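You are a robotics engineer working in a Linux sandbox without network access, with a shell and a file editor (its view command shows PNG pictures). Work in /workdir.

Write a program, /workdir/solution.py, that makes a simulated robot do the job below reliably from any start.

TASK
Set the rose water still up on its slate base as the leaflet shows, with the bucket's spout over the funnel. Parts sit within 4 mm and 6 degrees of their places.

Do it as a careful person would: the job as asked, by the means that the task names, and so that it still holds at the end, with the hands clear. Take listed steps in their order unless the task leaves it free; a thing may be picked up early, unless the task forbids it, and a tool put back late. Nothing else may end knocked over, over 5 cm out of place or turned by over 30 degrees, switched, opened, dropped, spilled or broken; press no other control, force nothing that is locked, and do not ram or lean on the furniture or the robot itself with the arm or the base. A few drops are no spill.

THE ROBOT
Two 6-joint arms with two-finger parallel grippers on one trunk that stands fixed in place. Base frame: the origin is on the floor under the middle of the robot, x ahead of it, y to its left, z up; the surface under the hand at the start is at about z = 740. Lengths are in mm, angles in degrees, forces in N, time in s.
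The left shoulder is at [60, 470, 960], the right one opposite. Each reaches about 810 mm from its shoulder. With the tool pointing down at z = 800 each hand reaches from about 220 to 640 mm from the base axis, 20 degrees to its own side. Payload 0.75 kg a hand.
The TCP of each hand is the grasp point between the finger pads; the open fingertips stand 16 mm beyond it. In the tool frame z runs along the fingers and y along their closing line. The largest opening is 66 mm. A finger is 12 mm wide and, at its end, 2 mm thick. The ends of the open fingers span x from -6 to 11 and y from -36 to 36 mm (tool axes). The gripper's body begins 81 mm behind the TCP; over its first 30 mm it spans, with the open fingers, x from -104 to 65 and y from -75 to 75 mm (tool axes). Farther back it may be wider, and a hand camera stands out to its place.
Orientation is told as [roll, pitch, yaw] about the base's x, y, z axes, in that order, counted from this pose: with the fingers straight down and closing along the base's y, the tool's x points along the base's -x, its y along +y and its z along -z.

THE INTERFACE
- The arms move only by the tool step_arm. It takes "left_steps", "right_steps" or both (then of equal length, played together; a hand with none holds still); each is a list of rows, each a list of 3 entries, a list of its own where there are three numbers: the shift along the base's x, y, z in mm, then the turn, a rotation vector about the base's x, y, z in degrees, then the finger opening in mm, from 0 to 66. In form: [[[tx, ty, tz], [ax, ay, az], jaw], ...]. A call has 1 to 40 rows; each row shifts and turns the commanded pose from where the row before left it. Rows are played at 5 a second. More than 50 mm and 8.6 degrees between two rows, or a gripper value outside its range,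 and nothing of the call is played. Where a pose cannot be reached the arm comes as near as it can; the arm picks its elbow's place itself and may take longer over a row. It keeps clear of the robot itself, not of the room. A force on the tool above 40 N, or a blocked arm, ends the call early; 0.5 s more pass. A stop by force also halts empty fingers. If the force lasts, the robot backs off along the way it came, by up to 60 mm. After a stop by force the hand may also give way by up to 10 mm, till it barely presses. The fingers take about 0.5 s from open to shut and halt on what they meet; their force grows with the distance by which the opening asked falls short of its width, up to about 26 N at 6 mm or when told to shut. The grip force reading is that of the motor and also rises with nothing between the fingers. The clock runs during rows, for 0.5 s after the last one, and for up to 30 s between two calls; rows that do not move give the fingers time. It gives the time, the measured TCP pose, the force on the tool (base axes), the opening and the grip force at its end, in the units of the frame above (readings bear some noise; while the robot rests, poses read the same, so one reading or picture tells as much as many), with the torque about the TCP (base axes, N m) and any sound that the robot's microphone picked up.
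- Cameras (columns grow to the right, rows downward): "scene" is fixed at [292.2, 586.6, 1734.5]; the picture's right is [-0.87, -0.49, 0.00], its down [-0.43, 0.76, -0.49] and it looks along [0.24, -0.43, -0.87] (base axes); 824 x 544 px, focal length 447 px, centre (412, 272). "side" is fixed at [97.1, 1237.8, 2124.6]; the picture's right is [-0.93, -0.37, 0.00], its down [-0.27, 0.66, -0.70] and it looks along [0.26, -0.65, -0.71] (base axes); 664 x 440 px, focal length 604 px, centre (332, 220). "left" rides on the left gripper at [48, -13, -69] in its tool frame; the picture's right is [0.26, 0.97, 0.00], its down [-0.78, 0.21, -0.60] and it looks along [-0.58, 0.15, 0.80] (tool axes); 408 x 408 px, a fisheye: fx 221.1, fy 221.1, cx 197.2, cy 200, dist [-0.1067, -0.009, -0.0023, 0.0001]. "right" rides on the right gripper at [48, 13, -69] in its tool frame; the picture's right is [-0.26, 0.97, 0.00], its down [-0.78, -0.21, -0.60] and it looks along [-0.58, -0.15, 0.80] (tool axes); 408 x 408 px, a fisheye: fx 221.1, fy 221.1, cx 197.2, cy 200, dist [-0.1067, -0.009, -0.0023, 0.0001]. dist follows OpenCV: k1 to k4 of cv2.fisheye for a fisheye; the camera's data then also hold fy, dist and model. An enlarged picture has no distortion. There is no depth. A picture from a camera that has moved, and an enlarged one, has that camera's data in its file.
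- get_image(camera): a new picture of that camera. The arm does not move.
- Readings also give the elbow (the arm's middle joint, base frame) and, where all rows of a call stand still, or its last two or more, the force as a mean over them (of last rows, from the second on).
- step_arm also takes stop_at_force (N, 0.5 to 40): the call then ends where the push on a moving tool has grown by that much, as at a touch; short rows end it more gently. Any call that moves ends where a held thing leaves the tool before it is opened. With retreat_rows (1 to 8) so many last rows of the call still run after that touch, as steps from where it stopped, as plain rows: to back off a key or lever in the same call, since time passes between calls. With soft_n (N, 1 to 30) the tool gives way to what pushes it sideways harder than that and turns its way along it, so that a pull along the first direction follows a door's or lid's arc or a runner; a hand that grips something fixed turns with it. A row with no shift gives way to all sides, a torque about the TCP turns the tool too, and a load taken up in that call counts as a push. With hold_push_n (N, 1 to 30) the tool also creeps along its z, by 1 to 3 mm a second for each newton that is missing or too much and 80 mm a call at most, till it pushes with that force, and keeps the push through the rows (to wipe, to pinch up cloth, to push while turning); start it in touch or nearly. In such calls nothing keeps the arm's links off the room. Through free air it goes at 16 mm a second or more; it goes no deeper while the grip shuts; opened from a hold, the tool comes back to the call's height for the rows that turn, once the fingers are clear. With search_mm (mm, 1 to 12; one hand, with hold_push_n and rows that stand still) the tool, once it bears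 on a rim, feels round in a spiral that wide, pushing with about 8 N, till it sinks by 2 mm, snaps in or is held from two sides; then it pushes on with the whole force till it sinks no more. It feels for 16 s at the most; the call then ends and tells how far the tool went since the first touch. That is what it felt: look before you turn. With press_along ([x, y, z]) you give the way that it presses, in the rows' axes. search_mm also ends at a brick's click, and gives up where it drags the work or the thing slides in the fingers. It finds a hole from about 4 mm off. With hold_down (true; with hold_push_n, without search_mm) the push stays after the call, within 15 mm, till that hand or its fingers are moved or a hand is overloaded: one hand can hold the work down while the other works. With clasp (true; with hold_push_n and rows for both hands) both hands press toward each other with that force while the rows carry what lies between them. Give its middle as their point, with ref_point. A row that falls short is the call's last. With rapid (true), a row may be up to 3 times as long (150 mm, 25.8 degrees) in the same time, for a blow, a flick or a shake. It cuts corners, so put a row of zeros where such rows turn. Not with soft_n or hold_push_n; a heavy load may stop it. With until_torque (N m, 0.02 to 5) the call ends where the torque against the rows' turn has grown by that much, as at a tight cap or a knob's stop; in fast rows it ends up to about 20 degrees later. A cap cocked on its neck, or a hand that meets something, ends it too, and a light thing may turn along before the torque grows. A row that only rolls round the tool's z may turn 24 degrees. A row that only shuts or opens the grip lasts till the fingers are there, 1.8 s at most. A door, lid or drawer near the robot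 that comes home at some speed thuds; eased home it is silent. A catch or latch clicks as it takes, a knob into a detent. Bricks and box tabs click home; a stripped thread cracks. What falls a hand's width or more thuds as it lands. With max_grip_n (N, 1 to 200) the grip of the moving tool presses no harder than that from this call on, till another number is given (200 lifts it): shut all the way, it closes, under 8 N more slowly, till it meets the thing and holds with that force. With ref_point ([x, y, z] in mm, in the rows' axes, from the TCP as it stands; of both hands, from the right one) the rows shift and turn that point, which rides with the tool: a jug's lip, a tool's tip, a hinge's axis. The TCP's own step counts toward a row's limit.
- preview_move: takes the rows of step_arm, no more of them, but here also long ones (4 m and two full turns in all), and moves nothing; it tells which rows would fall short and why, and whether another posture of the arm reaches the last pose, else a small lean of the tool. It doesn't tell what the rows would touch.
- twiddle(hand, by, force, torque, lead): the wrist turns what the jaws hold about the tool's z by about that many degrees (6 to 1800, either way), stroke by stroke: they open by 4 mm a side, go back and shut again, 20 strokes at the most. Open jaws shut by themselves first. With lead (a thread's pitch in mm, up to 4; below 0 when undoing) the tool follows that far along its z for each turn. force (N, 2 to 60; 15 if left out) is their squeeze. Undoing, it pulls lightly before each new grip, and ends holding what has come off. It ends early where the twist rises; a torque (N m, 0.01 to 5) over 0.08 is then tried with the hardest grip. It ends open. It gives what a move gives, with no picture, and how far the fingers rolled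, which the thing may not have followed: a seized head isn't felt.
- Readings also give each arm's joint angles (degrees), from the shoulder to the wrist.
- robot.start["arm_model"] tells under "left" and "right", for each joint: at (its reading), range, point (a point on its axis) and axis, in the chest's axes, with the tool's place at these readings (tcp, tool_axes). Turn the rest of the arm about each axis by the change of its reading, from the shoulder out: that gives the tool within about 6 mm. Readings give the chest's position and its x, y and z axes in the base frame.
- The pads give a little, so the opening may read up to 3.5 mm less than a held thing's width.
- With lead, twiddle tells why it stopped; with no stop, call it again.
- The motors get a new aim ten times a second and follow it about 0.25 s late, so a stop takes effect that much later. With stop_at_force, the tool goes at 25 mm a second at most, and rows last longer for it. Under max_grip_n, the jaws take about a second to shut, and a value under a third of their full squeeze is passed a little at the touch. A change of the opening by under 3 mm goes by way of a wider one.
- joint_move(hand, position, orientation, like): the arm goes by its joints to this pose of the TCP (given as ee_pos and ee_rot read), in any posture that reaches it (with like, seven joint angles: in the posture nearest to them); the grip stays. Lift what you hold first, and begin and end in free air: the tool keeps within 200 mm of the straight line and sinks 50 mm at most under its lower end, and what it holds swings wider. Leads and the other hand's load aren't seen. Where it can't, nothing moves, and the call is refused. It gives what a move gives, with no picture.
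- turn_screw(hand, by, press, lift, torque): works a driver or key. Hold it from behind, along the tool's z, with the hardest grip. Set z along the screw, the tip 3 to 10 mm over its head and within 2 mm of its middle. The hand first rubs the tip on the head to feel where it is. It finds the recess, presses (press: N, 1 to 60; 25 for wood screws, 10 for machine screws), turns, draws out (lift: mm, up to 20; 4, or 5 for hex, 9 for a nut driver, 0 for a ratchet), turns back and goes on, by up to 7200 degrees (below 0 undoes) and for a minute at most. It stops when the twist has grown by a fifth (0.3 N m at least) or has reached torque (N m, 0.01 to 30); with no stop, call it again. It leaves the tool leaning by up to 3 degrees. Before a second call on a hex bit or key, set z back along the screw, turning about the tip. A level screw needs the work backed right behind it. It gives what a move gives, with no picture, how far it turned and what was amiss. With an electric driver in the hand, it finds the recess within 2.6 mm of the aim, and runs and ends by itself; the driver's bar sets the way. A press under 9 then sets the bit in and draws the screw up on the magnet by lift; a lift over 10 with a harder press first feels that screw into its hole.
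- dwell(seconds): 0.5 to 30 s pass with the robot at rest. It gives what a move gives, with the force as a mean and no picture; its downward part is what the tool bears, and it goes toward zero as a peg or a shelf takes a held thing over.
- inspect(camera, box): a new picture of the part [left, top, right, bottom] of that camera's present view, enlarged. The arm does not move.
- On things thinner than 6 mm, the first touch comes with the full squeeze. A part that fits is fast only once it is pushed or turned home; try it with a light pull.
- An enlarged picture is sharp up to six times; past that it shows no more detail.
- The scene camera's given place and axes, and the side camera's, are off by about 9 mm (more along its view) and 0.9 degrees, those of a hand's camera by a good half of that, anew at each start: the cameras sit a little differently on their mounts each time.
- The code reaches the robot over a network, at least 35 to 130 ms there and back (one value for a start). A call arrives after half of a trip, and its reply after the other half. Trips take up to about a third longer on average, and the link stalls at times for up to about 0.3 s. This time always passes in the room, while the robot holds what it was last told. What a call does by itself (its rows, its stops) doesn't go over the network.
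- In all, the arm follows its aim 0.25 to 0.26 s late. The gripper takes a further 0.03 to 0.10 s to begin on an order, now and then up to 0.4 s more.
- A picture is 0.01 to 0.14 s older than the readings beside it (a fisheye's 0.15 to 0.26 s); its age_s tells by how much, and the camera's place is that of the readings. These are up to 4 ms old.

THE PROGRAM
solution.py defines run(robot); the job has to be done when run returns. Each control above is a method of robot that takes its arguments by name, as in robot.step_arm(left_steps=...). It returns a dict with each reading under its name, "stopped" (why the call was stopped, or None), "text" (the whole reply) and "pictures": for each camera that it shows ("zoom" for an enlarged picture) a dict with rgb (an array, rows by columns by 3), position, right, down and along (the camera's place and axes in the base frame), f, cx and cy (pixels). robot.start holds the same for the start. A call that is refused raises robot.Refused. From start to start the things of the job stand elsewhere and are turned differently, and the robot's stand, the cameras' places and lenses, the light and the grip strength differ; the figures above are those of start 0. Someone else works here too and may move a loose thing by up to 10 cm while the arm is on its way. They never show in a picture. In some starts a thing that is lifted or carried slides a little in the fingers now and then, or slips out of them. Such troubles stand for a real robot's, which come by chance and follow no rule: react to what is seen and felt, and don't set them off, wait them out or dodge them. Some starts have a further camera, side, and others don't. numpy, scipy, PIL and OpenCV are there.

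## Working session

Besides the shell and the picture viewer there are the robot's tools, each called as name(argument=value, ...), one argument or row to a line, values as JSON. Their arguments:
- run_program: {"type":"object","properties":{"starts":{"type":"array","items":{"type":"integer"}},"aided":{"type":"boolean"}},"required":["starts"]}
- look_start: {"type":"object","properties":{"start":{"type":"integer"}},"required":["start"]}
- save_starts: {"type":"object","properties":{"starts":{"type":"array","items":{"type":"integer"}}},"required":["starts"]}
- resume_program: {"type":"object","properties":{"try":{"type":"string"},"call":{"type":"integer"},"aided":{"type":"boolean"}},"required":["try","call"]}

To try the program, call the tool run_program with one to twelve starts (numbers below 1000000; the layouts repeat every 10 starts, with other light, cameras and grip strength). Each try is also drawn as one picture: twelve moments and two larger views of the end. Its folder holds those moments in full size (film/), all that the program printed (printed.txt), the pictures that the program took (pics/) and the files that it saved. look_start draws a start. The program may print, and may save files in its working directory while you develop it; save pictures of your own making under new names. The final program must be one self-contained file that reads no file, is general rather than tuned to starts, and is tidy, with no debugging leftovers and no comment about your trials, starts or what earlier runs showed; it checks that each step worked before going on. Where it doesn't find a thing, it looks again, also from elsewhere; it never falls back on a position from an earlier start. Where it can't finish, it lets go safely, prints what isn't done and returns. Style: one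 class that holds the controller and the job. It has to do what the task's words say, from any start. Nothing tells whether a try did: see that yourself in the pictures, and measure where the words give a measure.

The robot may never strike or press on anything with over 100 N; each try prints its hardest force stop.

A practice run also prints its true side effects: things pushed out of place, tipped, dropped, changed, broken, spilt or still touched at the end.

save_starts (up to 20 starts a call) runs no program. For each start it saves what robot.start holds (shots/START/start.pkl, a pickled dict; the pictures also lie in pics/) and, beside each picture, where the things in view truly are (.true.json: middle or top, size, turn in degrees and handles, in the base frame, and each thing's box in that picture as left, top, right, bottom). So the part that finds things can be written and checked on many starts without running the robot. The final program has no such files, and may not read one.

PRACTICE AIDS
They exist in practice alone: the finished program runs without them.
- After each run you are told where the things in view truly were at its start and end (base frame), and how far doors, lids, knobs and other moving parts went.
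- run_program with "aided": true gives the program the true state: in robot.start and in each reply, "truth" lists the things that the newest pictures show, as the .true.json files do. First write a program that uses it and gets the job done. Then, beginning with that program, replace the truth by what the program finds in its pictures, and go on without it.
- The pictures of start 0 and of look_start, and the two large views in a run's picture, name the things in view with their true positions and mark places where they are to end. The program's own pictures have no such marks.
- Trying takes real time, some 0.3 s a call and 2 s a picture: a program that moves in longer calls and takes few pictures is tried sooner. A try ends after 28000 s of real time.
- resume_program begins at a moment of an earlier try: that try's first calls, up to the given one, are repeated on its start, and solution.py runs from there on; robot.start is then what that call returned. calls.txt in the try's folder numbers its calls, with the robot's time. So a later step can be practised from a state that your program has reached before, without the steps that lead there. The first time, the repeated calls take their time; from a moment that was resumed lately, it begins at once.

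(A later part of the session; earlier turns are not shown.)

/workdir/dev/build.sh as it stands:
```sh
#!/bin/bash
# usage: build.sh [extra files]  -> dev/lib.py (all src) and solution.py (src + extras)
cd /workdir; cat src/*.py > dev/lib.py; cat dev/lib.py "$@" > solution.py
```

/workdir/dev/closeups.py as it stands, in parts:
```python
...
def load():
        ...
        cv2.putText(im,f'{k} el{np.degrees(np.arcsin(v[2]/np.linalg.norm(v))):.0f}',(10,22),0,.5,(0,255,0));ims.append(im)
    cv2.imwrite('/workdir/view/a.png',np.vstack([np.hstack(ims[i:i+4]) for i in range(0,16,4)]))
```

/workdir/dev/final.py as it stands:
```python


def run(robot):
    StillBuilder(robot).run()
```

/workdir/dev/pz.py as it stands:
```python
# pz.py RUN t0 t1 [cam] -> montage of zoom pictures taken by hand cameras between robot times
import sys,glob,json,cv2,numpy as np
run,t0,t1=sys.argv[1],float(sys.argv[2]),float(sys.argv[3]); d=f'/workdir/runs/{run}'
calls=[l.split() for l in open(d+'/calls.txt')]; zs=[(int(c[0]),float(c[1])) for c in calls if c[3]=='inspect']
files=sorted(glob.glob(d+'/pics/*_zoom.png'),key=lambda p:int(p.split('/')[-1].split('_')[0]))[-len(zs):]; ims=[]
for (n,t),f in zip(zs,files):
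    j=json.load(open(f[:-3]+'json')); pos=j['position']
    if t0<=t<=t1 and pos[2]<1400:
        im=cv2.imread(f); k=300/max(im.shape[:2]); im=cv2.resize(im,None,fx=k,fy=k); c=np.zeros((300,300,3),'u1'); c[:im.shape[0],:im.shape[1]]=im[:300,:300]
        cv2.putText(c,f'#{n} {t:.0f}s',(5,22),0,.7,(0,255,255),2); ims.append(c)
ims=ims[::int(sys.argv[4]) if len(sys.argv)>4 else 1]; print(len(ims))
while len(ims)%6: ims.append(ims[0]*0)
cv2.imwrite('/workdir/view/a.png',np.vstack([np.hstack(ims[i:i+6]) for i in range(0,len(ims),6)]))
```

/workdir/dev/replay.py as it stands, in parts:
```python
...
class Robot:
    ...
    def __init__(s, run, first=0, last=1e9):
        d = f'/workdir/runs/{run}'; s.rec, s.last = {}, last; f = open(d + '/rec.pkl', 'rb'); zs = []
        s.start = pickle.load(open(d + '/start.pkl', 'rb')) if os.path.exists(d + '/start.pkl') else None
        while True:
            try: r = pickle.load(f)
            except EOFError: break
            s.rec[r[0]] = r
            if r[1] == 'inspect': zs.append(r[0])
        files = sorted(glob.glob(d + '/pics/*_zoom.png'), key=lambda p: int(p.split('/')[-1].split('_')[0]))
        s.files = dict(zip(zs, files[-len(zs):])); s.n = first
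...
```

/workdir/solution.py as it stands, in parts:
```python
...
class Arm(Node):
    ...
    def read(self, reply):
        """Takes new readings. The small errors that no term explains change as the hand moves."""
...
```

```bash
cd /workdir; for d in runs/038_* runs/036_start9072; do echo $d $(ls $d) $(ls $d/ov 2>/dev/null | wc -l); done; ls runs | wc -l; find runs -name log.txt | wc -l; find runs -name printed.txt | wc -l; du -sh runs; df -h /workdir | tail -1; grep -n TRIES src/g_job.py
```

```text
runs/038_start165 ov 0
runs/038_start167 ov 0
runs/038_start172 ov 0
runs/038_start203 ov 0
runs/038_start204 ov 0
runs/038_start206 ov 0
runs/038_start228 ov 0
runs/038_start229 ov 0
runs/038_start230 ov 0
runs/038_start231 ov 0
runs/038_start236 ov 0
runs/038_start47327 ov 0
runs/036_start9072 0
243
138
179
10G	runs
/dev/vda        252G   13G   69G  15% /
8:TRIES = 14
577:            if tries[todo[0]] > TRIES:
```

```bash
cd /workdir; dev/build.sh dev/final.py; awk 'length>120' solution.py; python - <<'E'
import ast, re, collections
src=open('/workdir/solution.py').read(); t=ast.parse(src)
words=collections.Counter(re.findall(r'[A-Za-z_]\w*', src))
defs=[n.name for n in ast.walk(t) if isinstance(n,(ast.FunctionDef,ast.ClassDef))]
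defs+=[a.asname or a.name for n in ast.walk(t) if isinstance(n,(ast.Import,ast.ImportFrom)) for a in n.names]
defs+=[n.id for n in ast.walk(t) if isinstance(n,ast.Name) and isinstance(n.ctx,ast.Store)]
defs+=[n.attr for n in ast.walk(t) if isinstance(n,ast.Attribute) and isinstance(n.ctx,ast.Store)]
print('used once:',sorted({d for d in defs if words[d]<2}))
for f in ast.walk(t):
    if isinstance(f,ast.FunctionDef):
        st={n.id for n in ast.walk(f) if isinstance(n,ast.Name) and isinstance(n.ctx,ast.Store)}|{a.arg for a in f.args.args}
        ld={n.id for n in ast.walk(f) if isinstance(n,ast.Name) and isinstance(n.ctx,ast.Load)}
        if st-ld-{'_','self'}: print(f.name, st-ld-{'_','self'})
E
grep -n "open(\|pickle\|json\|truth\|print(\|import " solution.py; wc -l solution.py; cp solution.py bak/final_039.py; head -30 solution.py
```

```text
used once: []
9:from collections import Counter
10:from contextlib import contextmanager, suppress
11:from functools import cached_property, lru_cache
12:from itertools import islice, product
14:import cv2
15:import numpy as np
16:from scipy.linalg import block_diag
17:from scipy.sparse.csgraph import dijkstra
18:from scipy.spatial import ConvexHull
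19:from scipy.spatial.distance import cdist
20:from scipy.spatial.transform import Rotation
1631:    def is_open(self, thing, moves, plenty=1):
1642:                    if self.is_open(thing, {part: spot}, 3 if part is thing else .5):
1655:            if self.is_open(part, {}):
1661:        for part in later if not self.is_open(thing, {}, .5) else ():
1662:            if norm(part.centre - thing.centre) < 250 and self.is_open(thing, {part: shift(-1000 * EZ)}, .5):
2339:            if thing.known and thing.centre[2] < LOOSE_TOP and not self.planner.is_open(thing, {}, .05):
2362:                print(trouble)
2373:            print(trouble)
2379:        print("Not in place: " + ", ".join(missing) if missing else "The still is set up.")
2383 solution.py
"""Sets the rose water still up on its slate base.

The robot knows the shapes of the parts and finds them by their edges in its pictures. One filter holds
what it believes about cameras, arms and things. Part by part, in the leaflet's order, it plans a grip,
picks the part up, lowers it into its socket under the eye of its hand's camera, and checks that it sits.
Lengths are in mm and angles in radians. A pose is a 4 x 4 matrix; a twist is a shift and a rotation vector.
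"""

from collections import Counter
from contextlib import contextmanager, suppress
from functools import cached_property, lru_cache
from itertools import islice, product

import cv2
import numpy as np
from scipy.linalg import block_diag
from scipy.sparse.csgraph import dijkstra
from scipy.spatial import ConvexHull
from scipy.spatial.distance import cdist
from scipy.spatial.transform import Rotation

DEG = np.pi / 180
EX, EY, EZ = np.eye(3)


# ---------------------------------------------------------------- rigid motion

def norm(v):
    return np.sqrt(np.einsum("...i,...i->...", v, v))
```

run_program(
  starts=[81340,5521,66092,120733,3894,47105,738216,29457,8868,504199,61271,39948],
)

```text
start 81340: the program ran to its end; ended at 781 s after 544 calls; force stops 0; side effects: none; picture: runs/039_start81340/film.png
truly, at the start (base frame, mm): slate still base middle [510.0, -20.0, 757.0], turned -90.0 degrees; spirit burner middle [366.0, 314.0, 761.0], turned 114.0 degrees; brass wick holder middle [391.0, 88.0, 753.0], turned 150.0 degrees; black pot stand middle [506.0, 487.0, 768.0], turned 179.0 degrees; copper pot middle [527.0, 209.0, 788.0], turned -71.0 degrees; sieve plate middle [625.0, 261.0, 760.0], turned -4.0 degrees; copper column middle [446.0, 367.0, 785.0], turned -76.0 degrees; rose petal basket middle [604.0, 353.0, 778.0], turned 134.0 degrees; onion dome middle [635.0, 62.0, 771.0], turned -4.0 degrees; rose water bottle middle [579.0, -359.0, 795.0], turned 155.0 degrees; drip funnel middle [618.0, -244.0, 770.0], turned -120.0 degrees; wooden pillar middle [616.0, -510.0, 808.0], turned -138.0 degrees; cooling bucket middle [498.0, -234.0, 790.0], turned 25.0 degrees; cooling coil middle [678.0, -70.0, 786.0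], turned 141.0 degrees; arched steam pipe middle [472.0, -403.0, 773.0], turned 102.0 degrees; cooler parts board middle [490.0, -335.0, 752.0], turned -90.0 degrees
truly, at the end (base frame, mm): slate still base middle [510.0, -20.0, 757.0], turned -90.0 degrees; spirit burner middle [510.0, 72.0, 770.0], turned 55.0 degrees; brass wick holder middle [510.0, 72.0, 784.0], turned 157.0 degrees; black pot stand middle [511.0, 72.0, 786.0], turned 135.0 degrees; copper pot middle [511.0, 71.0, 841.0], turned -88.0 degrees; sieve plate middle [512.0, 71.0, 877.0], turned -27.0 degrees; copper column middle [511.0, 71.0, 904.0], turned -97.0 degrees; rose petal basket middle [512.0, 70.0, 923.0], turned 111.0 degrees; onion dome middle [511.0, 72.0, 959.0], turned -77.0 degrees; rose water bottle middle [511.0, -120.0, 804.0], turned -178.0 degrees; drip funnel middle [511.0, -121.0, 851.0], turned -97.0 degrees; wooden pillar middle [511.0, -48.0, 826.0], turned -91.0 degrees; cooling bucket middle [510.0, -70.0, 924.0], turned -90.0 degrees; cooling coil middle [511.0, -47.0, 943.0], turned 146.0 degrees; arched steam pipe middle [511.0, 12.0, 1002.0], turned -90.0 degrees
the left arm stopped in row 11 (left hand): the held thing left the tool; the commanded pose is now the measured one
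the left arm stopped in row 12 (left hand): the held thing left the tool; the commanded pose is now the measured one
The still is set up.

start 5521: the program ran to its end; ended at 920 s after 593 calls; force stops 0; side effects: none; picture: runs/039_start5521/film.png
truly, at the start (base frame, mm): slate still base middle [653.0, -107.0, 757.0], turned -6.0 degrees; spirit burner middle [505.0, 17.0, 752.0], turned 65.0 degrees; brass wick holder middle [355.0, 283.0, 762.0], turned 48.0 degrees; black pot stand middle [362.0, 435.0, 768.0], turned 126.0 degrees; copper pot middle [388.0, 2.0, 779.0], turned -19.0 degrees; sieve plate middle [453.0, 230.0, 762.0], turned -90.0 degrees; copper column middle [498.0, 460.0, 766.0], turned -1.0 degrees; rose petal basket middle [622.0, 62.0, 769.0], turned -111.0 degrees; onion dome middle [690.0, 349.0, 764.0], turned 112.0 degrees; rose water bottle middle [410.0, -359.0, 795.0], turned 128.0 degrees; drip funnel middle [703.0, -313.0, 761.0], turned 69.0 degrees; wooden pillar middle [772.0, -396.0, 808.0], turned -139.0 degrees; cooling bucket middle [522.0, -327.0, 790.0], turned -21.0 degrees; cooling coil middle [317.0, -374.0, 786.0], turned 104.0 degrees; arched steam pipe middle [417.0, -492.0, 768.0], turned 129.0 degrees; cooler parts board middle [490.0, -385.0, 752.0], turned -90.0 degrees
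truly, at the end (base frame, mm): slate still base middle [654.0, -108.0, 757.0], turned -6.0 degrees; spirit burner middle [561.0, -99.0, 770.0], turned 29.0 degrees; brass wick holder middle [561.0, -98.0, 784.0], turned 14.0 degrees; black pot stand middle [562.0, -99.0, 786.0], turned 166.0 degrees; copper pot middle [562.0, -99.0, 841.0], turned -32.0 degrees; sieve plate middle [562.0, -99.0, 877.0], turned 160.0 degrees; copper column middle [562.0, -99.0, 904.0], turned -161.0 degrees; rose petal basket middle [563.0, -99.0, 923.0], turned -122.0 degrees; onion dome middle [561.0, -99.0, 959.0], turned 45.0 degrees; rose water bottle middle [753.0, -117.0, 804.0], turned -128.0 degrees; drip funnel middle [754.0, -117.0, 851.0], turned 41.0 degrees; wooden pillar middle [681.0, -110.0, 826.0], turned -106.0 degrees; cooling bucket middle [704.0, -113.0, 924.0], turned -6.0 degrees; cooling coil middle [681.0, -109.0, 943.0], turned -129.0 degrees; arched steam pipe middle [621.0, -105.0, 1002.0], turned -5.0 degrees
the left arm stopped in row 14 (left hand): the held thing left the tool; the commanded pose is now the measured one
The still is set up.

start 66092: the program ran to its end; ended at 2384 s after 1114 calls; force stops 0; side effects: still basket on the floor; picture: runs/039_start66092/film.png
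truly, at the start (base frame, mm): slate still base middle [537.0, -17.0, 757.0], turned 85.0 degrees; spirit burner middle [355.0, -149.0, 752.0], turned 59.0 degrees; brass wick holder middle [607.0, 277.0, 753.0], turned -34.0 degrees; black pot stand middle [284.0, 412.0, 773.0], turned 30.0 degrees; copper pot middle [425.0, 230.0, 788.0], turned -90.0 degrees; sieve plate middle [306.0, 120.0, 753.0], turned -49.0 degrees; copper column middle [581.0, 459.0, 776.0], turned 148.0 degrees; rose petal basket middle [379.0, 436.0, 774.0], turned -164.0 degrees; onion dome middle [639.0, 208.0, 769.0], turned -76.0 degrees; rose water bottle middle [433.0, -340.0, 795.0], turned 12.0 degrees; drip funnel middle [304.0, -291.0, 770.0], turned -115.0 degrees; wooden pillar middle [579.0, -393.0, 817.0], turned 150.0 degrees; cooling bucket middle [313.0, -529.0, 764.0], turned -172.0 degrees; cooling coil middle [567.0, -511.0, 786.0], turned 112.0 degrees; arched steam pipe middle [367.0, -2.0, 764.0], turned -144.0 degrees; boiler parts board middle [440.0, 295.0, 748.0], turned -90.0 degrees
truly, at the end (base frame, mm): slate still base middle [537.0, -17.0, 757.0], turned 85.0 degrees; spirit burner middle [528.0, -109.0, 770.0], turned 11.0 degrees; brass wick holder middle [529.0, -109.0, 784.0], turned -129.0 degrees; black pot stand middle [528.0, -109.0, 786.0], turned 158.0 degrees; copper pot middle [528.0, -109.0, 841.0], turned -11.0 degrees; sieve plate middle [528.0, -110.0, 877.0], turned -91.0 degrees; copper column middle [528.0, -110.0, 904.0], turned 163.0 degrees; rose petal basket middle [389.0, 1106.0, 23.0], turned -90.0 degrees; onion dome middle [639.0, 208.0, 769.0], turned -76.0 degrees; rose water bottle middle [433.0, -340.0, 795.0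], turned 12.0 degrees; drip funnel middle [304.0, -291.0, 770.0], turned -115.0 degrees; wooden pillar middle [579.0, -393.0, 817.0], turned 150.0 degrees; cooling bucket middle [313.0, -529.0, 764.0], turned -172.0 degrees; cooling coil middle [567.0, -511.0, 786.0], turned 112.0 degrees; arched steam pipe middle [367.0, -2.0, 764.0], turned -144.0 degrees
the right arm stopped in row 10 (right hand): the held thing left the tool; the commanded pose is now the measured one
the left arm stopped in row 13 (left hand): the held thing left the tool; the commanded pose is now the measured one
the basket is not where it was
the basket is not where it was
the basket is not where it was
no grip takes the basket to its place
the basket is not where it was
the basket is not where it was
no grip takes the basket to its place
the basket is not where it was
the basket is not where it was
the basket is not where it was
the basket is not where it was
the basket is not where it was
the basket is not where it was
Not in place: basket, dome, bottle, funnel, pillar, bucket, coil, pipe

start 120733: the program ran to its end; ended at 778 s after 475 calls; force stops 0; side effects: none; picture: runs/039_start120733/film.png
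truly, at the start (base frame, mm): slate still base middle [513.0, -120.0, 757.0], turned -89.0 degrees; spirit burner middle [399.0, -165.0, 752.0], turned 167.0 degrees; brass wick holder middle [432.0, 212.0, 762.0], turned -114.0 degrees; black pot stand middle [400.0, 340.0, 775.0], turned -112.0 degrees; copper pot middle [451.0, 108.0, 788.0], turned -94.0 degrees; sieve plate middle [382.0, -42.0, 753.0], turned -56.0 degrees; copper column middle [547.0, 419.0, 766.0], turned 177.0 degrees; rose petal basket middle [584.0, 156.0, 778.0], turned 80.0 degrees; onion dome middle [492.0, 208.0, 780.0], turned -5.0 degrees; rose water bottle middle [743.0, -533.0, 786.0], turned 180.0 degrees; drip funnel middle [354.0, -346.0, 770.0], turned -73.0 degrees; wooden pillar middle [593.0, -629.0, 764.0], turned -7.0 degrees; cooling bucket middle [419.0, -542.0, 792.0], turned 141.0 degrees; cooling coil middle [374.0, -243.0, 786.0], turned 157.0 degrees; arched steam pipe middle [733.0, -263.0, 764.0], turned -130.0 degrees; cooler parts board middle [479.0, -437.0, 752.0], turned -88.0 degrees
truly, at the end (base frame, mm): slate still base middle [513.0, -120.0, 757.0], turned -89.0 degrees; spirit burner middle [512.0, -28.0, 770.0], turned 160.0 degrees; brass wick holder middle [511.0, -28.0, 784.0], turned 170.0 degrees; black pot stand middle [512.0, -29.0, 786.0], turned 99.0 degrees; copper pot middle [512.0, -30.0, 841.0], turned -100.0 degrees; sieve plate middle [512.0, -29.0, 877.0], turned -40.0 degrees; copper column middle [512.0, -30.0, 904.0], turned 5.0 degrees; rose petal basket middle [512.0, -31.0, 923.0], turned 8.0 degrees; onion dome middle [512.0, -30.0, 959.0], turned -102.0 degrees; rose water bottle middle [516.0, -220.0, 804.0], turned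 -150.0 degrees; drip funnel middle [515.0, -221.0, 851.0], turned -64.0 degrees; wooden pillar middle [515.0, -148.0, 826.0], turned -24.0 degrees; cooling bucket middle [516.0, -172.0, 924.0], turned -89.0 degrees; cooling coil middle [516.0, -149.0, 943.0], turned -71.0 degrees; arched steam pipe middle [514.0, -89.0, 1002.0], turned -88.0 degrees; cooler parts board middle [479.0, -437.0, 752.0], turned -88.0 degrees
The still is set up.

start 3894: the program ran to its end; ended at 869 s after 534 calls; force stops 0; side effects: none; picture: runs/039_start3894/film.png
truly, at the start (base frame, mm): slate still base middle [510.0, -70.0, 757.0], turned -90.0 degrees; spirit burner middle [663.0, -89.0, 752.0], turned -23.0 degrees; brass wick holder middle [428.0, 112.0, 753.0], turned -100.0 degrees; black pot stand middle [331.0, 305.0, 774.0], turned -36.0 degrees; copper pot middle [504.0, 261.0, 788.0], turned 27.0 degrees; sieve plate middle [383.0, 60.0, 753.0], turned -9.0 degrees; copper column middle [493.0, 365.0, 785.0], turned 81.0 degrees; rose petal basket middle [376.0, 459.0, 769.0], turned -95.0 degrees; onion dome middle [617.0, 267.0, 780.0], turned -41.0 degrees; rose water bottle middle [453.0, -265.0, 795.0], turned -62.0 degrees; drip funnel middle [471.0, -381.0, 770.0], turned -116.0 degrees; wooden pillar middle [624.0, -596.0, 764.0], turned -1.0 degrees; cooling bucket middle [712.0, -288.0, 764.0], turned 70.0 degrees; cooling coil middle [349.0, -34.0, 786.0], turned 91.0 degrees; arched steam pipe middle [406.0, -108.0, 764.0], turned -98.0 degrees; boiler parts board middle [490.0, 245.0, 748.0], turned -90.0 degrees
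truly, at the end (base frame, mm): slate still base middle [510.0, -70.0, 757.0], turned -90.0 degrees; spirit burner middle [510.0, 23.0, 770.0], turned 8.0 degrees; brass wick holder middle [510.0, 22.0, 784.0], turned 141.0 degrees; black pot stand middle [510.0, 22.0, 786.0], turned 97.0 degrees; copper pot middle [511.0, 23.0, 841.0], turned 39.0 degrees; sieve plate middle [511.0, 22.0, 877.0], turned 20.0 degrees; copper column middle [510.0, 23.0, 904.0], turned 73.0 degrees; rose petal basket middle [510.0, 22.0, 923.0], turned 8.0 degrees; onion dome middle [510.0, 22.0, 959.0], turned -64.0 degrees; rose water bottle middle [510.0, -170.0, 804.0], turned -60.0 degrees; drip funnel middle [511.0, -170.0, 851.0], turned -101.0 degrees; wooden pillar middle [511.0, -98.0, 826.0], turned 45.0 degrees; cooling bucket middle [510.0, -121.0, 924.0], turned -90.0 degrees; cooling coil middle [510.0, -98.0, 943.0], turned 82.0 degrees; arched steam pipe middle [510.0, -38.0, 1002.0], turned -90.0 degrees
The still is set up.

start 47105: the program ran to its end; ended at 761 s after 500 calls; force stops 0; side effects: none; picture: runs/039_start47105/film.png
truly, at the start (base frame, mm): slate still base middle [450.0, -104.0, 757.0], turned 4.0 degrees; spirit burner middle [343.0, 241.0, 761.0], turned 29.0 degrees; brass wick holder middle [351.0, 362.0, 748.0], turned -68.0 degrees; black pot stand middle [560.0, 151.0, 777.0], turned -65.0 degrees; copper pot middle [425.0, 130.0, 788.0], turned -90.0 degrees; sieve plate middle [477.0, 277.0, 762.0], turned 0.0 degrees; copper column middle [415.0, 427.0, 776.0], turned 115.0 degrees; rose petal basket middle [369.0, 20.0, 769.0], turned -63.0 degrees; onion dome middle [517.0, 34.0, 771.0], turned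 -6.0 degrees; rose water bottle middle [523.0, -502.0, 795.0], turned 60.0 degrees; drip funnel middle [624.0, -633.0, 761.0], turned 39.0 degrees; wooden pillar middle [370.0, -642.0, 808.0], turned 123.0 degrees; cooling bucket middle [338.0, -424.0, 790.0], turned 54.0 degrees; cooling coil middle [472.0, -245.0, 786.0], turned 121.0 degrees; arched steam pipe middle [329.0, -243.0, 764.0], turned -39.0 degrees; cooler parts board middle [440.0, -435.0, 752.0], turned -90.0 degrees
truly, at the end (base frame, mm): slate still base middle [450.0, -104.0, 757.0], turned 4.0 degrees; spirit burner middle [359.0, -110.0, 770.0], turned 118.0 degrees; brass wick holder middle [359.0, -110.0, 784.0], turned 126.0 degrees; black pot stand middle [359.0, -110.0, 786.0], turned -102.0 degrees; copper pot middle [359.0, -110.0, 841.0], turned -99.0 degrees; sieve plate middle [359.0, -109.0, 877.0], turned 92.0 degrees; copper column middle [359.0, -110.0, 904.0], turned -159.0 degrees; rose petal basket middle [360.0, -109.0, 923.0], turned -67.0 degrees; onion dome middle [359.0, -110.0, 959.0], turned -3.0 degrees; rose water bottle middle [550.0, -98.0, 804.0], turned 107.0 degrees; drip funnel middle [549.0, -98.0, 851.0], turned 88.0 degrees; wooden pillar middle [478.0, -102.0, 826.0], turned -170.0 degrees; cooling bucket middle [501.0, -101.0, 924.0], turned 4.0 degrees; cooling coil middle [478.0, -102.0, 943.0], turned 148.0 degrees; arched steam pipe middle [419.0, -106.0, 1002.0], turned 4.0 degrees; cooler parts board middle [440.0, -435.0, 752.0], turned -90.0 degrees
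the burner is not where it was
The still is set up.

start 738216: the program ran to its end; ended at 1008 s after 633 calls; force stops 0; side effects: none; picture: runs/039_start738216/film.png
truly, at the start (base frame, mm): slate still base middle [583.0, -78.0, 757.0], turned 173.0 degrees; spirit burner middle [555.0, 208.0, 761.0], turned 158.0 degrees; brass wick holder middle [310.0, 66.0, 753.0], turned 124.0 degrees; black pot stand middle [479.0, 487.0, 768.0], turned 60.0 degrees; copper pot middle [524.0, 353.0, 788.0], turned -73.0 degrees; sieve plate middle [307.0, 482.0, 753.0], turned 29.0 degrees; copper column middle [503.0, 52.0, 776.0], turned -11.0 degrees; rose petal basket middle [329.0, 335.0, 778.0], turned 13.0 degrees; onion dome middle [580.0, 62.0, 771.0], turned -3.0 degrees; rose water bottle middle [333.0, -113.0, 786.0], turned -47.0 degrees; drip funnel middle [306.0, -458.0, 753.0], turned 108.0 degrees; wooden pillar middle [637.0, -265.0, 808.0], turned -57.0 degrees; cooling bucket middle [443.0, -217.0, 790.0], turned -2.0 degrees; cooling coil middle [665.0, -374.0, 786.0], turned 80.0 degrees; arched steam pipe middle [318.0, -317.0, 768.0], turned -37.0 degrees; cooler parts board middle [435.0, -322.0, 752.0], turned -91.0 degrees
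truly, at the end (base frame, mm): slate still base middle [583.0, -78.0, 757.0], turned 173.0 degrees; spirit burner middle [675.0, -88.0, 770.0], turned 138.0 degrees; brass wick holder middle [675.0, -88.0, 784.0], turned 43.0 degrees; black pot stand middle [675.0, -90.0, 786.0], turned 45.0 degrees; copper pot middle [675.0, -89.0, 841.0], turned -160.0 degrees; sieve plate middle [675.0, -89.0, 877.0], turned -111.0 degrees; copper column middle [675.0, -88.0, 904.0], turned -27.0 degrees; rose petal basket middle [675.0, -88.0, 923.0], turned -86.0 degrees; onion dome middle [676.0, -88.0, 959.0], turned -18.0 degrees; rose water bottle middle [484.0, -65.0, 804.0], turned -53.0 degrees; drip funnel middle [484.0, -65.0, 851.0], turned -5.0 degrees; wooden pillar middle [556.0, -74.0, 826.0], turned -34.0 degrees; cooling bucket middle [534.0, -71.0, 924.0], turned 173.0 degrees; cooling coil middle [556.0, -74.0, 943.0], turned 172.0 degrees; arched steam pipe middle [616.0, -81.0, 1002.0], turned 173.0 degrees; boiler parts board middle [440.0, 295.0, 748.0], turned -90.0 degrees
The still is set up.

start 29457: the program ran to its end; ended at 728 s after 478 calls; force stops 0; side effects: none; picture: runs/039_start29457/film.png
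truly, at the start (base frame, mm): slate still base middle [488.0, -5.0, 757.0], turned -13.0 degrees; spirit burner middle [467.0, 375.0, 761.0], turned -5.0 degrees; brass wick holder middle [495.0, 448.0, 753.0], turned -69.0 degrees; black pot stand middle [594.0, 282.0, 777.0], turned 71.0 degrees; copper pot middle [443.0, 167.0, 788.0], turned -177.0 degrees; sieve plate middle [536.0, 151.0, 762.0], turned -137.0 degrees; copper column middle [615.0, 170.0, 785.0], turned 100.0 degrees; rose petal basket middle [518.0, 300.0, 778.0], turned -87.0 degrees; onion dome middle [621.0, 479.0, 771.0], turned -113.0 degrees; rose water bottle middle [316.0, -286.0, 786.0], turned -86.0 degrees; drip funnel middle [368.0, -160.0, 761.0], turned -83.0 degrees; wooden pillar middle [692.0, -175.0, 808.0], turned -167.0 degrees; cooling bucket middle [605.0, -435.0, 790.0], turned -169.0 degrees; cooling coil middle [490.0, -165.0, 786.0], turned 118.0 degrees; arched steam pipe middle [420.0, -275.0, 768.0], turned 98.0 degrees
truly, at the end (base frame, mm): slate still base middle [488.0, -5.0, 757.0], turned -13.0 degrees; spirit burner middle [398.0, 16.0, 770.0], turned -43.0 degrees; brass wick holder middle [398.0, 16.0, 784.0], turned -111.0 degrees; black pot stand middle [399.0, 15.0, 786.0], turned 32.0 degrees; copper pot middle [400.0, 14.0, 841.0], turned 165.0 degrees; sieve plate middle [400.0, 14.0, 877.0], turned -158.0 degrees; copper column middle [400.0, 14.0, 904.0], turned 75.0 degrees; rose petal basket middle [401.0, 13.0, 923.0], turned -130.0 degrees; onion dome middle [400.0, 14.0, 959.0], turned -162.0 degrees; rose water bottle middle [586.0, -27.0, 804.0], turned 121.0 degrees; drip funnel middle [587.0, -27.0, 851.0], turned -72.0 degrees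; wooden pillar middle [516.0, -11.0, 826.0], turned -131.0 degrees; cooling bucket middle [538.0, -17.0, 924.0], turned -13.0 degrees; cooling coil middle [515.0, -12.0, 944.0], turned 42.0 degrees; arched steam pipe middle [458.0, 1.0, 1002.0], turned -13.0 degrees
The still is set up.

start 8868: the program ran to its end; ended at 1045 s after 615 calls; force stops 0; side effects: none; picture: runs/039_start8868/film.png
truly, at the start (base frame, mm): slate still base middle [641.0, 129.0, 757.0], turned -1.0 degrees; spirit burner middle [358.0, 401.0, 761.0], turned -105.0 degrees; brass wick holder middle [671.0, 393.0, 753.0], turned 1.0 degrees; black pot stand middle [328.0, 523.0, 774.0], turned -117.0 degrees; copper pot middle [318.0, 292.0, 782.0], turned 0.0 degrees; sieve plate middle [392.0, 189.0, 753.0], turned 133.0 degrees; copper column middle [476.0, 417.0, 785.0], turned -18.0 degrees; rose petal basket middle [490.0, 266.0, 769.0], turned -169.0 degrees; onion dome middle [464.0, 576.0, 780.0], turned -156.0 degrees; rose water bottle middle [478.0, -393.0, 786.0], turned -13.0 degrees; drip funnel middle [501.0, -271.0, 770.0], turned -156.0 degrees; wooden pillar middle [702.0, -389.0, 808.0], turned 33.0 degrees; cooling bucket middle [616.0, -105.0, 790.0], turned 51.0 degrees; cooling coil middle [634.0, 10.0, 786.0], turned -145.0 degrees; arched steam pipe middle [411.0, -133.0, 773.0], turned -23.0 degrees; boiler parts board middle [492.0, 456.0, 748.0], turned -87.0 degrees
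truly, at the end (base frame, mm): slate still base middle [641.0, 129.0, 757.0], turned -1.0 degrees; spirit burner middle [550.0, 131.0, 770.0], turned -76.0 degrees; brass wick holder middle [550.0, 131.0, 784.0], turned -31.0 degrees; black pot stand middle [549.0, 130.0, 786.0], turned -69.0 degrees; copper pot middle [549.0, 130.0, 841.0], turned -159.0 degrees; sieve plate middle [549.0, 130.0, 877.0], turned 143.0 degrees; copper column middle [550.0, 130.0, 904.0], turned -45.0 degrees; rose petal basket middle [550.0, 129.0, 923.0], turned -147.0 degrees; onion dome middle [549.0, 129.0, 959.0], turned -72.0 degrees; rose water bottle middle [742.0, 127.0, 804.0], turned -18.0 degrees; drip funnel middle [741.0, 128.0, 851.0], turned -40.0 degrees; wooden pillar middle [669.0, 129.0, 826.0], turned -17.0 degrees; cooling bucket middle [692.0, 128.0, 924.0], turned 0.0 degrees; cooling coil middle [668.0, 129.0, 943.0], turned -142.0 degrees; arched steam pipe middle [609.0, 129.0, 1002.0], turned 0.0 degrees
The still is set up.

start 504199: the program ran to its end; ended at 741 s after 470 calls; force stops 0; side effects: none; picture: runs/039_start504199/film.png
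truly, at the start (base frame, mm): slate still base middle [460.0, -20.0, 757.0], turned -90.0 degrees; spirit burner middle [299.0, 0.0, 752.0], turned -125.0 degrees; brass wick holder middle [289.0, 480.0, 753.0], turned 126.0 degrees; black pot stand middle [355.0, 416.0, 777.0], turned -115.0 degrees; copper pot middle [626.0, -25.0, 779.0], turned -74.0 degrees; sieve plate middle [519.0, 433.0, 759.0], turned 156.0 degrees; copper column middle [590.0, 113.0, 776.0], turned -43.0 degrees; rose petal basket middle [534.0, 271.0, 778.0], turned -40.0 degrees; onion dome middle [341.0, 98.0, 771.0], turned 73.0 degrees; rose water bottle middle [638.0, -128.0, 786.0], turned 100.0 degrees; drip funnel middle [291.0, -484.0, 761.0], turned 19.0 degrees; wooden pillar middle [427.0, -514.0, 808.0], turned -14.0 degrees; cooling bucket middle [546.0, -295.0, 790.0], turned 73.0 degrees; cooling coil middle [331.0, -125.0, 786.0], turned -10.0 degrees; arched steam pipe middle [330.0, -335.0, 768.0], turned 19.0 degrees; boiler parts board middle [440.0, 295.0, 748.0], turned -90.0 degrees
truly, at the end (base frame, mm): slate still base middle [460.0, -20.0, 757.0], turned -90.0 degrees; spirit burner middle [459.0, 72.0, 770.0], turned -103.0 degrees; brass wick holder middle [459.0, 72.0, 784.0], turned 75.0 degrees; black pot stand middle [460.0, 72.0, 786.0], turned -143.0 degrees; copper pot middle [460.0, 72.0, 841.0], turned -54.0 degrees; copper column middle [460.0, 72.0, 904.0], turned -32.0 degrees; rose petal basket middle [461.0, 71.0, 923.0], turned -54.0 degrees; onion dome middle [460.0, 71.0, 959.0], turned 81.0 degrees; rose water bottle middle [461.0, -120.0, 804.0], turned 107.0 degrees; drip funnel middle [461.0, -120.0, 851.0], turned 57.0 degrees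; wooden pillar middle [460.0, -48.0, 826.0], turned 44.0 degrees; cooling bucket middle [461.0, -71.0, 924.0], turned -90.0 degrees; cooling coil middle [460.0, -49.0, 943.0], turned -36.0 degrees; arched steam pipe middle [460.0, 12.0, 1002.0], turned -90.0 degrees; boiler parts board middle [440.0, 295.0, 748.0], turned -90.0 degrees
The still is set up.

start 61271: the program ran to its end; ended at 908 s after 546 calls; force stops 0; side effects: none; picture: runs/039_start61271/film.png
truly, at the start (base frame, mm): slate still base middle [654.0, -107.0, 757.0], turned -6.0 degrees; spirit burner middle [505.0, 17.0, 752.0], turned 65.0 degrees; brass wick holder middle [355.0, 283.0, 762.0], turned 48.0 degrees; black pot stand middle [362.0, 435.0, 768.0], turned 126.0 degrees; copper pot middle [388.0, 3.0, 779.0], turned -19.0 degrees; sieve plate middle [453.0, 230.0, 762.0], turned -90.0 degrees; copper column middle [498.0, 460.0, 766.0], turned -1.0 degrees; rose petal basket middle [622.0, 62.0, 769.0], turned -111.0 degrees; onion dome middle [690.0, 349.0, 764.0], turned 112.0 degrees; rose water bottle middle [410.0, -359.0, 795.0], turned 128.0 degrees; drip funnel middle [703.0, -313.0, 761.0], turned 69.0 degrees; wooden pillar middle [772.0, -396.0, 808.0], turned -139.0 degrees; cooling bucket middle [523.0, -327.0, 790.0], turned -21.0 degrees; cooling coil middle [317.0, -374.0, 786.0], turned 104.0 degrees; arched steam pipe middle [417.0, -491.0, 768.0], turned 129.0 degrees; cooler parts board middle [490.0, -385.0, 752.0], turned -90.0 degrees
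truly, at the end (base frame, mm): slate still base middle [654.0, -107.0, 757.0], turned -6.0 degrees; spirit burner middle [562.0, -98.0, 770.0], turned 27.0 degrees; brass wick holder middle [563.0, -98.0, 784.0], turned 135.0 degrees; black pot stand middle [562.0, -99.0, 786.0], turned -20.0 degrees; copper pot middle [563.0, -98.0, 841.0], turned -45.0 degrees; sieve plate middle [563.0, -98.0, 877.0], turned -29.0 degrees; copper column middle [562.0, -98.0, 904.0], turned -160.0 degrees; rose petal basket middle [562.0, -99.0, 923.0], turned -128.0 degrees; onion dome middle [562.0, -99.0, 959.0], turned 64.0 degrees; rose water bottle middle [753.0, -118.0, 804.0], turned 22.0 degrees; drip funnel middle [753.0, -117.0, 851.0], turned 51.0 degrees; wooden pillar middle [681.0, -110.0, 826.0], turned -55.0 degrees; cooling bucket middle [704.0, -113.0, 924.0], turned -6.0 degrees; cooling coil middle [682.0, -110.0, 943.0], turned -117.0 degrees; arched steam pipe middle [622.0, -105.0, 1002.0], turned -5.0 degrees
The still is set up.

start 39948: the program ran to its end; ended at 1061 s after 596 calls; force stops 0; side effects: none; picture: runs/039_start39948/film.png
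truly, at the start (base frame, mm): slate still base middle [641.0, 129.0, 757.0], turned -1.0 degrees; spirit burner middle [358.0, 401.0, 761.0], turned -105.0 degrees; brass wick holder middle [671.0, 393.0, 753.0], turned 1.0 degrees; black pot stand middle [328.0, 523.0, 774.0], turned -117.0 degrees; copper pot middle [318.0, 292.0, 782.0], turned 0.0 degrees; sieve plate middle [392.0, 189.0, 753.0], turned 133.0 degrees; copper column middle [476.0, 417.0, 785.0], turned -18.0 degrees; rose petal basket middle [490.0, 266.0, 769.0], turned -169.0 degrees; onion dome middle [464.0, 576.0, 780.0], turned -156.0 degrees; rose water bottle middle [478.0, -393.0, 786.0], turned -13.0 degrees; drip funnel middle [501.0, -271.0, 770.0], turned -156.0 degrees; wooden pillar middle [702.0, -389.0, 808.0], turned 33.0 degrees; cooling bucket middle [616.0, -105.0, 790.0], turned 51.0 degrees; cooling coil middle [634.0, 10.0, 786.0], turned -145.0 degrees; arched steam pipe middle [411.0, -133.0, 773.0], turned -23.0 degrees; cooler parts board middle [473.0, -174.0, 752.0], turned -90.0 degrees
truly, at the end (base frame, mm): slate still base middle [641.0, 129.0, 757.0], turned -1.0 degrees; spirit burner middle [549.0, 130.0, 770.0], turned -74.0 degrees; brass wick holder middle [549.0, 131.0, 784.0], turned -27.0 degrees; black pot stand middle [549.0, 131.0, 786.0], turned -70.0 degrees; copper pot middle [550.0, 131.0, 841.0], turned -160.0 degrees; sieve plate middle [550.0, 130.0, 877.0], turned 141.0 degrees; copper column middle [550.0, 130.0, 904.0], turned -50.0 degrees; rose petal basket middle [551.0, 130.0, 923.0], turned -160.0 degrees; onion dome middle [550.0, 131.0, 959.0], turned -74.0 degrees; rose water bottle middle [741.0, 128.0, 804.0], turned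 -13.0 degrees; drip funnel middle [741.0, 127.0, 851.0], turned -25.0 degrees; wooden pillar middle [669.0, 128.0, 826.0], turned -17.0 degrees; cooling bucket middle [692.0, 127.0, 924.0], turned -1.0 degrees; cooling coil middle [669.0, 127.0, 943.0], turned -143.0 degrees; arched steam pipe middle [610.0, 129.0, 1002.0], turned -2.0 degrees
The still is set up.
```

View /workdir/runs/039_start66092/film.png

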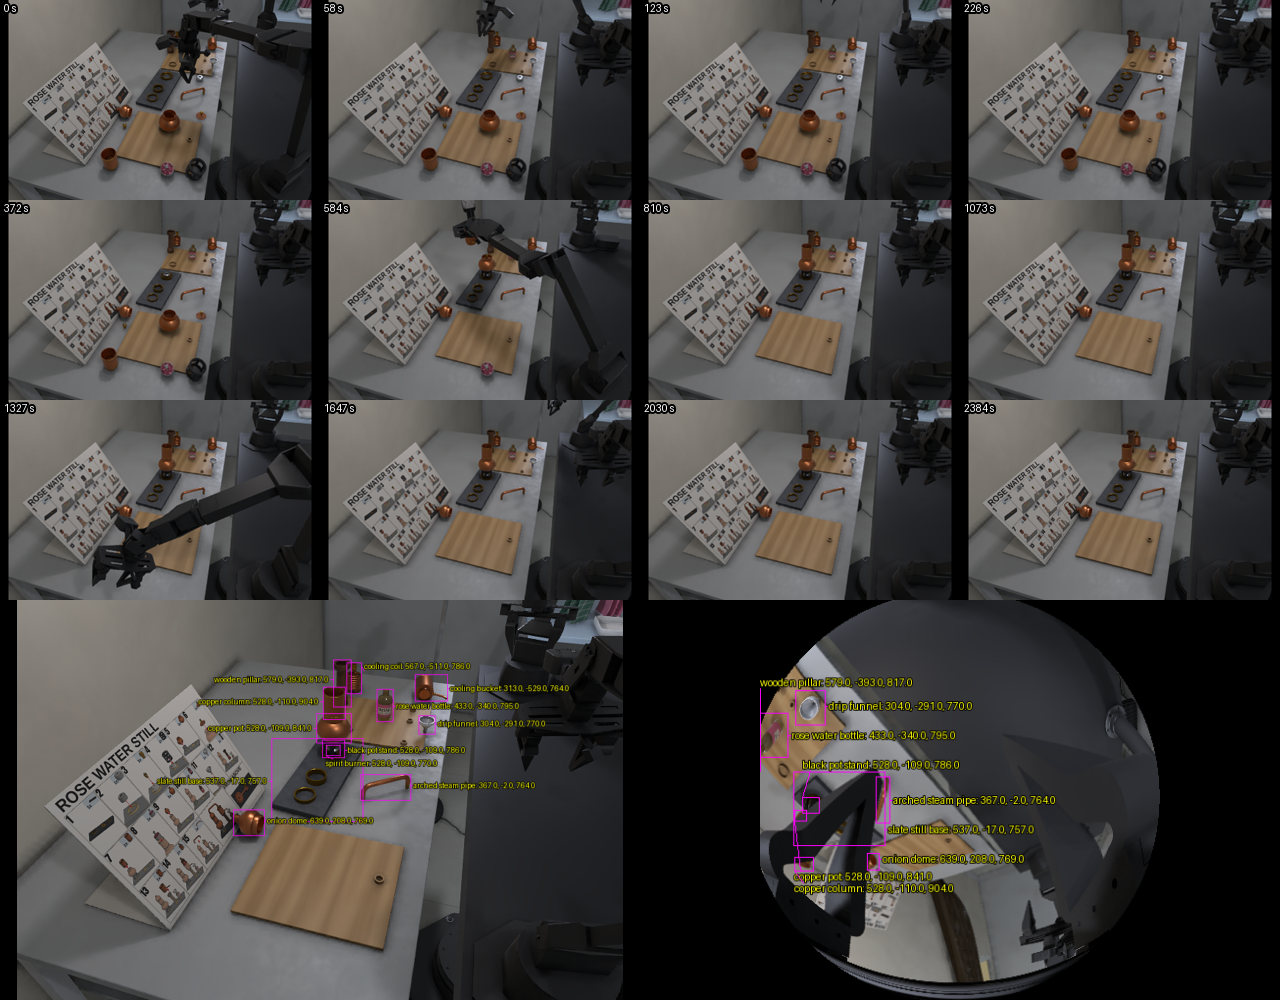

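```bash
cd /workdir; cp solution.py bak/final_039_run.py; ls runs/039_start66092 runs/039_start66092/film; ls runs/039_start66092/pics | wc -l; grep -n -i "stop\|left the" runs/039_start66092/calls.txt | cut -c1-220 | head; head -3 runs/039_start66092/calls.txt | cut -c1-200; cat dev/pz.py; cat dev/check.py
```

```text
runs/039_start66092:
calls.txt
film
film.png
pics
printed.txt
solution.py

runs/039_start66092/film:
00_0s.png
01_58s.png
02_123s.png
03_226s.png
04_372s.png
05_584s.png
06_810s.png
07_1073s.png
08_1327s.png
09_1647s.png
10_2030s.png
11_2384s.png
1532
1 1.3 s joint_move
2 5.5 s step_arm
3 6.2 s joint_move
import sys,numpy as np
N='burner wick stand pot sieve column basket dome bottle funnel pillar bucket coil pipe'.split()
X=[-92]*8+[100,100,28,51,28,-32]; Z=[770,784,786,841,877,904,923,959,804,851,826,924,943,1002]
for line in sys.stdin:
    if not line.strip(): continue
    v=list(map(float,line.split())); s,(x,y,a),P,(b,p)=int(v[0]),v[1:4],np.reshape(v[4:46],(14,3)),v[46:]
    E=P-np.c_[x+np.cos(np.radians(a))*np.array(X),y+np.sin(np.radians(a))*np.array(X),Z]; e=np.linalg.norm(E,axis=1)
    print(s,'worst %.1f mm (%s)'%(e.max(),N[e.argmax()]),'bucket %d deg'%((b-a+180)%360-180),'pipe %d deg'%((p-a+90)%180-90))cat: dev/pz.py: No such file or directory
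```

```bash
cd /workdir; awk '$2>620 && $2<760' runs/039_start66092/calls.txt | tr '\n' ';'; echo; ls runs/039_start66092/pics | sed -n '300,312p'; f=$(ls runs/039_start66092/pics/*.json | sed -n 200p); cat $f | tr -d ' \n' | cut -c1-700; ls dev
```

```text
313 622.1 s step_arm;314 622.1 s inspect;315 625.5 s step_arm;316 625.6 s inspect;317 626.5 s joint_move;318 634.5 s step_arm;319 634.5 s inspect;320 634.7 s inspect;321 634.9 s inspect;322 635.1 s inspect;323 635.2 s inspect;324 635.3 s inspect;325 635.5 s inspect;326 635.7 s inspect;327 636.0 s inspect;328 636.1 s inspect;329 636.4 s inspect;330 636.5 s inspect;331 637.3 s inspect;332 637.5 s inspect;333 637.7 s inspect;334 637.9 s inspect;335 638.1 s inspect;336 638.3 s inspect;337 638.5 s inspect;338 640.1 s inspect;339 649.6 s step_arm;340 649.6 s inspect;341 659.9 s step_arm;342 661.5 s step_arm;343 661.5 s inspect;344 669.0 s step_arm;345 669.1 s inspect;346 669.1 s inspect;347 669.2 s inspect;348 669.3 s inspect;349 669.4 s inspect;350 669.5 s inspect;351 676.7 s inspect;352 676.8 s inspect;353 676.8 s inspect;354 676.9 s inspect;355 677.0 s inspect;356 677.0 s inspect;357 680.4 s inspect;358 691.3 s step_arm;359 691.4 s inspect;360 691.5 s inspect;361 697.8 s step_arm;362 697.8 s inspect;363 698.0 s inspect;364 698.2 s inspect;365 698.4 s inspect;366 698.5 s inspect;367 698.6 s inspect;368 698.8 s inspect;369 699.0 s inspect;370 699.2 s inspect;371 699.4 s inspect;372 699.6 s inspect;373 699.8 s inspect;374 700.5 s inspect;375 700.7 s inspect;376 700.9 s inspect;377 701.1 s inspect;378 701.3 s inspect;379 703.5 s inspect;380 705.4 s inspect;381 705.6 s inspect;382 705.8 s inspect;383 705.9 s inspect;384 707.4 s inspect;385 707.5 s inspect;386 711.6 s step_arm;387 711.7 s inspect;388 719.2 s step_arm;389 719.3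 s inspect;390 728.6 s step_arm;391 728.7 s inspect;392 728.7 s inspect;393 728.8 s inspect;394 728.9 s inspect;395 729.0 s inspect;396 729.1 s inspect;397 738.0 s inspect;398 738.1 s inspect;399 738.2 s inspect;400 738.3 s inspect;401 738.3 s inspect;402 738.4 s inspect;403 743.6 s inspect;404 754.7 s step_arm;405 754.8 s inspect;406 755.0 s inspect;
1128_zoom.png
1129_zoom.json
1129_zoom.png
1131_zoom.json
1131_zoom.png
1132_zoom.json
1132_zoom.png
1135_zoom.json
1135_zoom.png
1136_zoom.json
1136_zoom.png
1138_zoom.json
1138_zoom.png
{"position":[83.7,297.8,1091.2],"right":[0.0227,0.884,0.4671],"down":[0.4597,-0.4241,0.7803],"along":[0.8878,0.197,-0.4159],"f":295.7,"cx":108.8,"cy":381.6,"age_s":0.17}
armfit.py
armfit2.py
boards.py
build.sh
bundle.py
cam_004_start0.pkl
cam_004_start10.pkl
cam_005_start20.pkl
camb_004_start0.pkl
camb_004_start10.pkl
camb_005_start20.pkl
camfit.py
check.py
closeups.py
conf.json
conf2.json
e1.py
e2.py
e3.py
e7.py
e8.py
e9.py
ed.py
ev.sh
exp1.py
exp2.py
exp3.py
exp4.py
exp5.py
f_bucket.py
f_finger.py
f_finger2.py
f_mount.py
f_pipe.py
f_slate.py
f_slate2.py
final.py
fitprof.py
fitshape.py
fp2.py
geo0.py
grip_view.py
kin.py
lag.py
lag2.py
lag3.py
leaf.py
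lg.sh
lib.py
models0.py
mont.py
pm.py
prof0.py
replay.py
t_b.py
t_cand.py
t_common.py
t_crop.py
t_dark.py
t_disc.py
t_ends.py
t_env.py
t_fit.py
t_fric.py
t_fric2.py
t_fric3.py
t_fric4.py
t_furn.py
t_gap.py
t_haul.py
t_j.py
t_lamp.py
t_lay.py
t_leaf.py
t_leaf2.py
t_leaf3.py
t_lim.py
t_mem.py
t_miss.py
t_pipe1.py
t_pipe2.py
t_plan.py
t_prof.py
t_pw.py
t_r2.py
t_rand.py
t_rest.py
t_same.py
t_smoke.py
t_sp.py
t_spout.py
t_spout2.py
t_spout3.py
t_sunk.py
t_sv.py
t_uns.py
t_why.py
t_wk.py
tidy1.py
tri.py
v1.py
wrap.py
```

```bash
cd /workdir; sed -n '298,318p' runs/039_start66092/calls.txt | tr '\n' ';'; python - <<'E'
import glob,json,os,cv2,numpy as np
d='/workdir/runs/039_start66092/'
calls=[l.split() for l in open(d+'calls.txt')]; ins=[c for c in calls if c[3]=='inspect']
z=sorted(glob.glob(d+'pics/*_zoom.png'),key=lambda p:int(os.path.basename(p).split('_')[0])); print(len(ins),len(z))
ims=[]
for c,p in zip(ins,z):
    if 303<=int(c[0])<=326:
        j=json.load(open(p[:-3]+'json')); print(c[:2],os.path.basename(p),j['position'])
        im=cv2.imread(p); s=300/max(im.shape[:2]); im=cv2.resize(im,None,fx=s,fy=s); t=np.zeros((300,300,3),'u1'); t[:im.shape[0],:im.shape[1]]=im[:300,:300]; cv2.putText(t,c[0]+' '+c[1],(3,14),0,.5,(0,255,255),1); ims.append(t)
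while len(ims)%5: ims.append(ims[0]*0)
cv2.imwrite('/workdir/view/a.png',np.vstack([np.hstack(ims[i:i+5]) for i in range(0,len(ims),5)]))
E
```

```text
298 594.5 s step_arm;299 597.1 s step_arm;300 597.2 s inspect;301 597.6 s inspect;302 598.0 s inspect;303 598.3 s inspect;304 598.6 s inspect;305 608.2 s step_arm;306 609.8 s step_arm;307 609.9 s inspect;308 613.0 s step_arm;309 613.1 s inspect;310 615.4 s step_arm;311 617.3 s step_arm;312 619.5 s step_arm;313 622.1 s step_arm;314 622.1 s inspect;315 625.5 s step_arm;316 625.6 s inspect;317 626.5 s joint_move;318 634.5 s step_arm;762 762
['303', '598.3'] 343_zoom.png [280.8, 831.6, 1447.1]
['304', '598.6'] 344_zoom.png [280.8, 831.6, 1447.1]
['307', '609.9'] 347_zoom.png [480.6, 319.2, 895.4]
['309', '613.1'] 349_zoom.png [455.9, 357.0, 850.9]
['314', '622.1'] 355_zoom.png [441.4, 374.7, 858.6]
['316', '625.6'] 357_zoom.png [493.6, 286.6, 920.4]
['319', '634.5'] 360_zoom.png [280.8, 831.6, 1447.1]
['320', '634.7'] 361_zoom.png [800.9, 491.8, 1671.9]
['321', '634.9'] 362_zoom.png [280.8, 831.6, 1447.1]
['322', '635.1'] 363_zoom.png [800.9, 491.8, 1671.9]
['323', '635.2'] 364_zoom.png [280.8, 831.6, 1447.1]
['324', '635.3'] 365_zoom.png [280.8, 831.6, 1447.1]
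['325', '635.5'] 366_zoom.png [800.9, 491.8, 1671.9]
['326', '635.7'] 367_zoom.png [280.8, 831.6, 1447.1]
```

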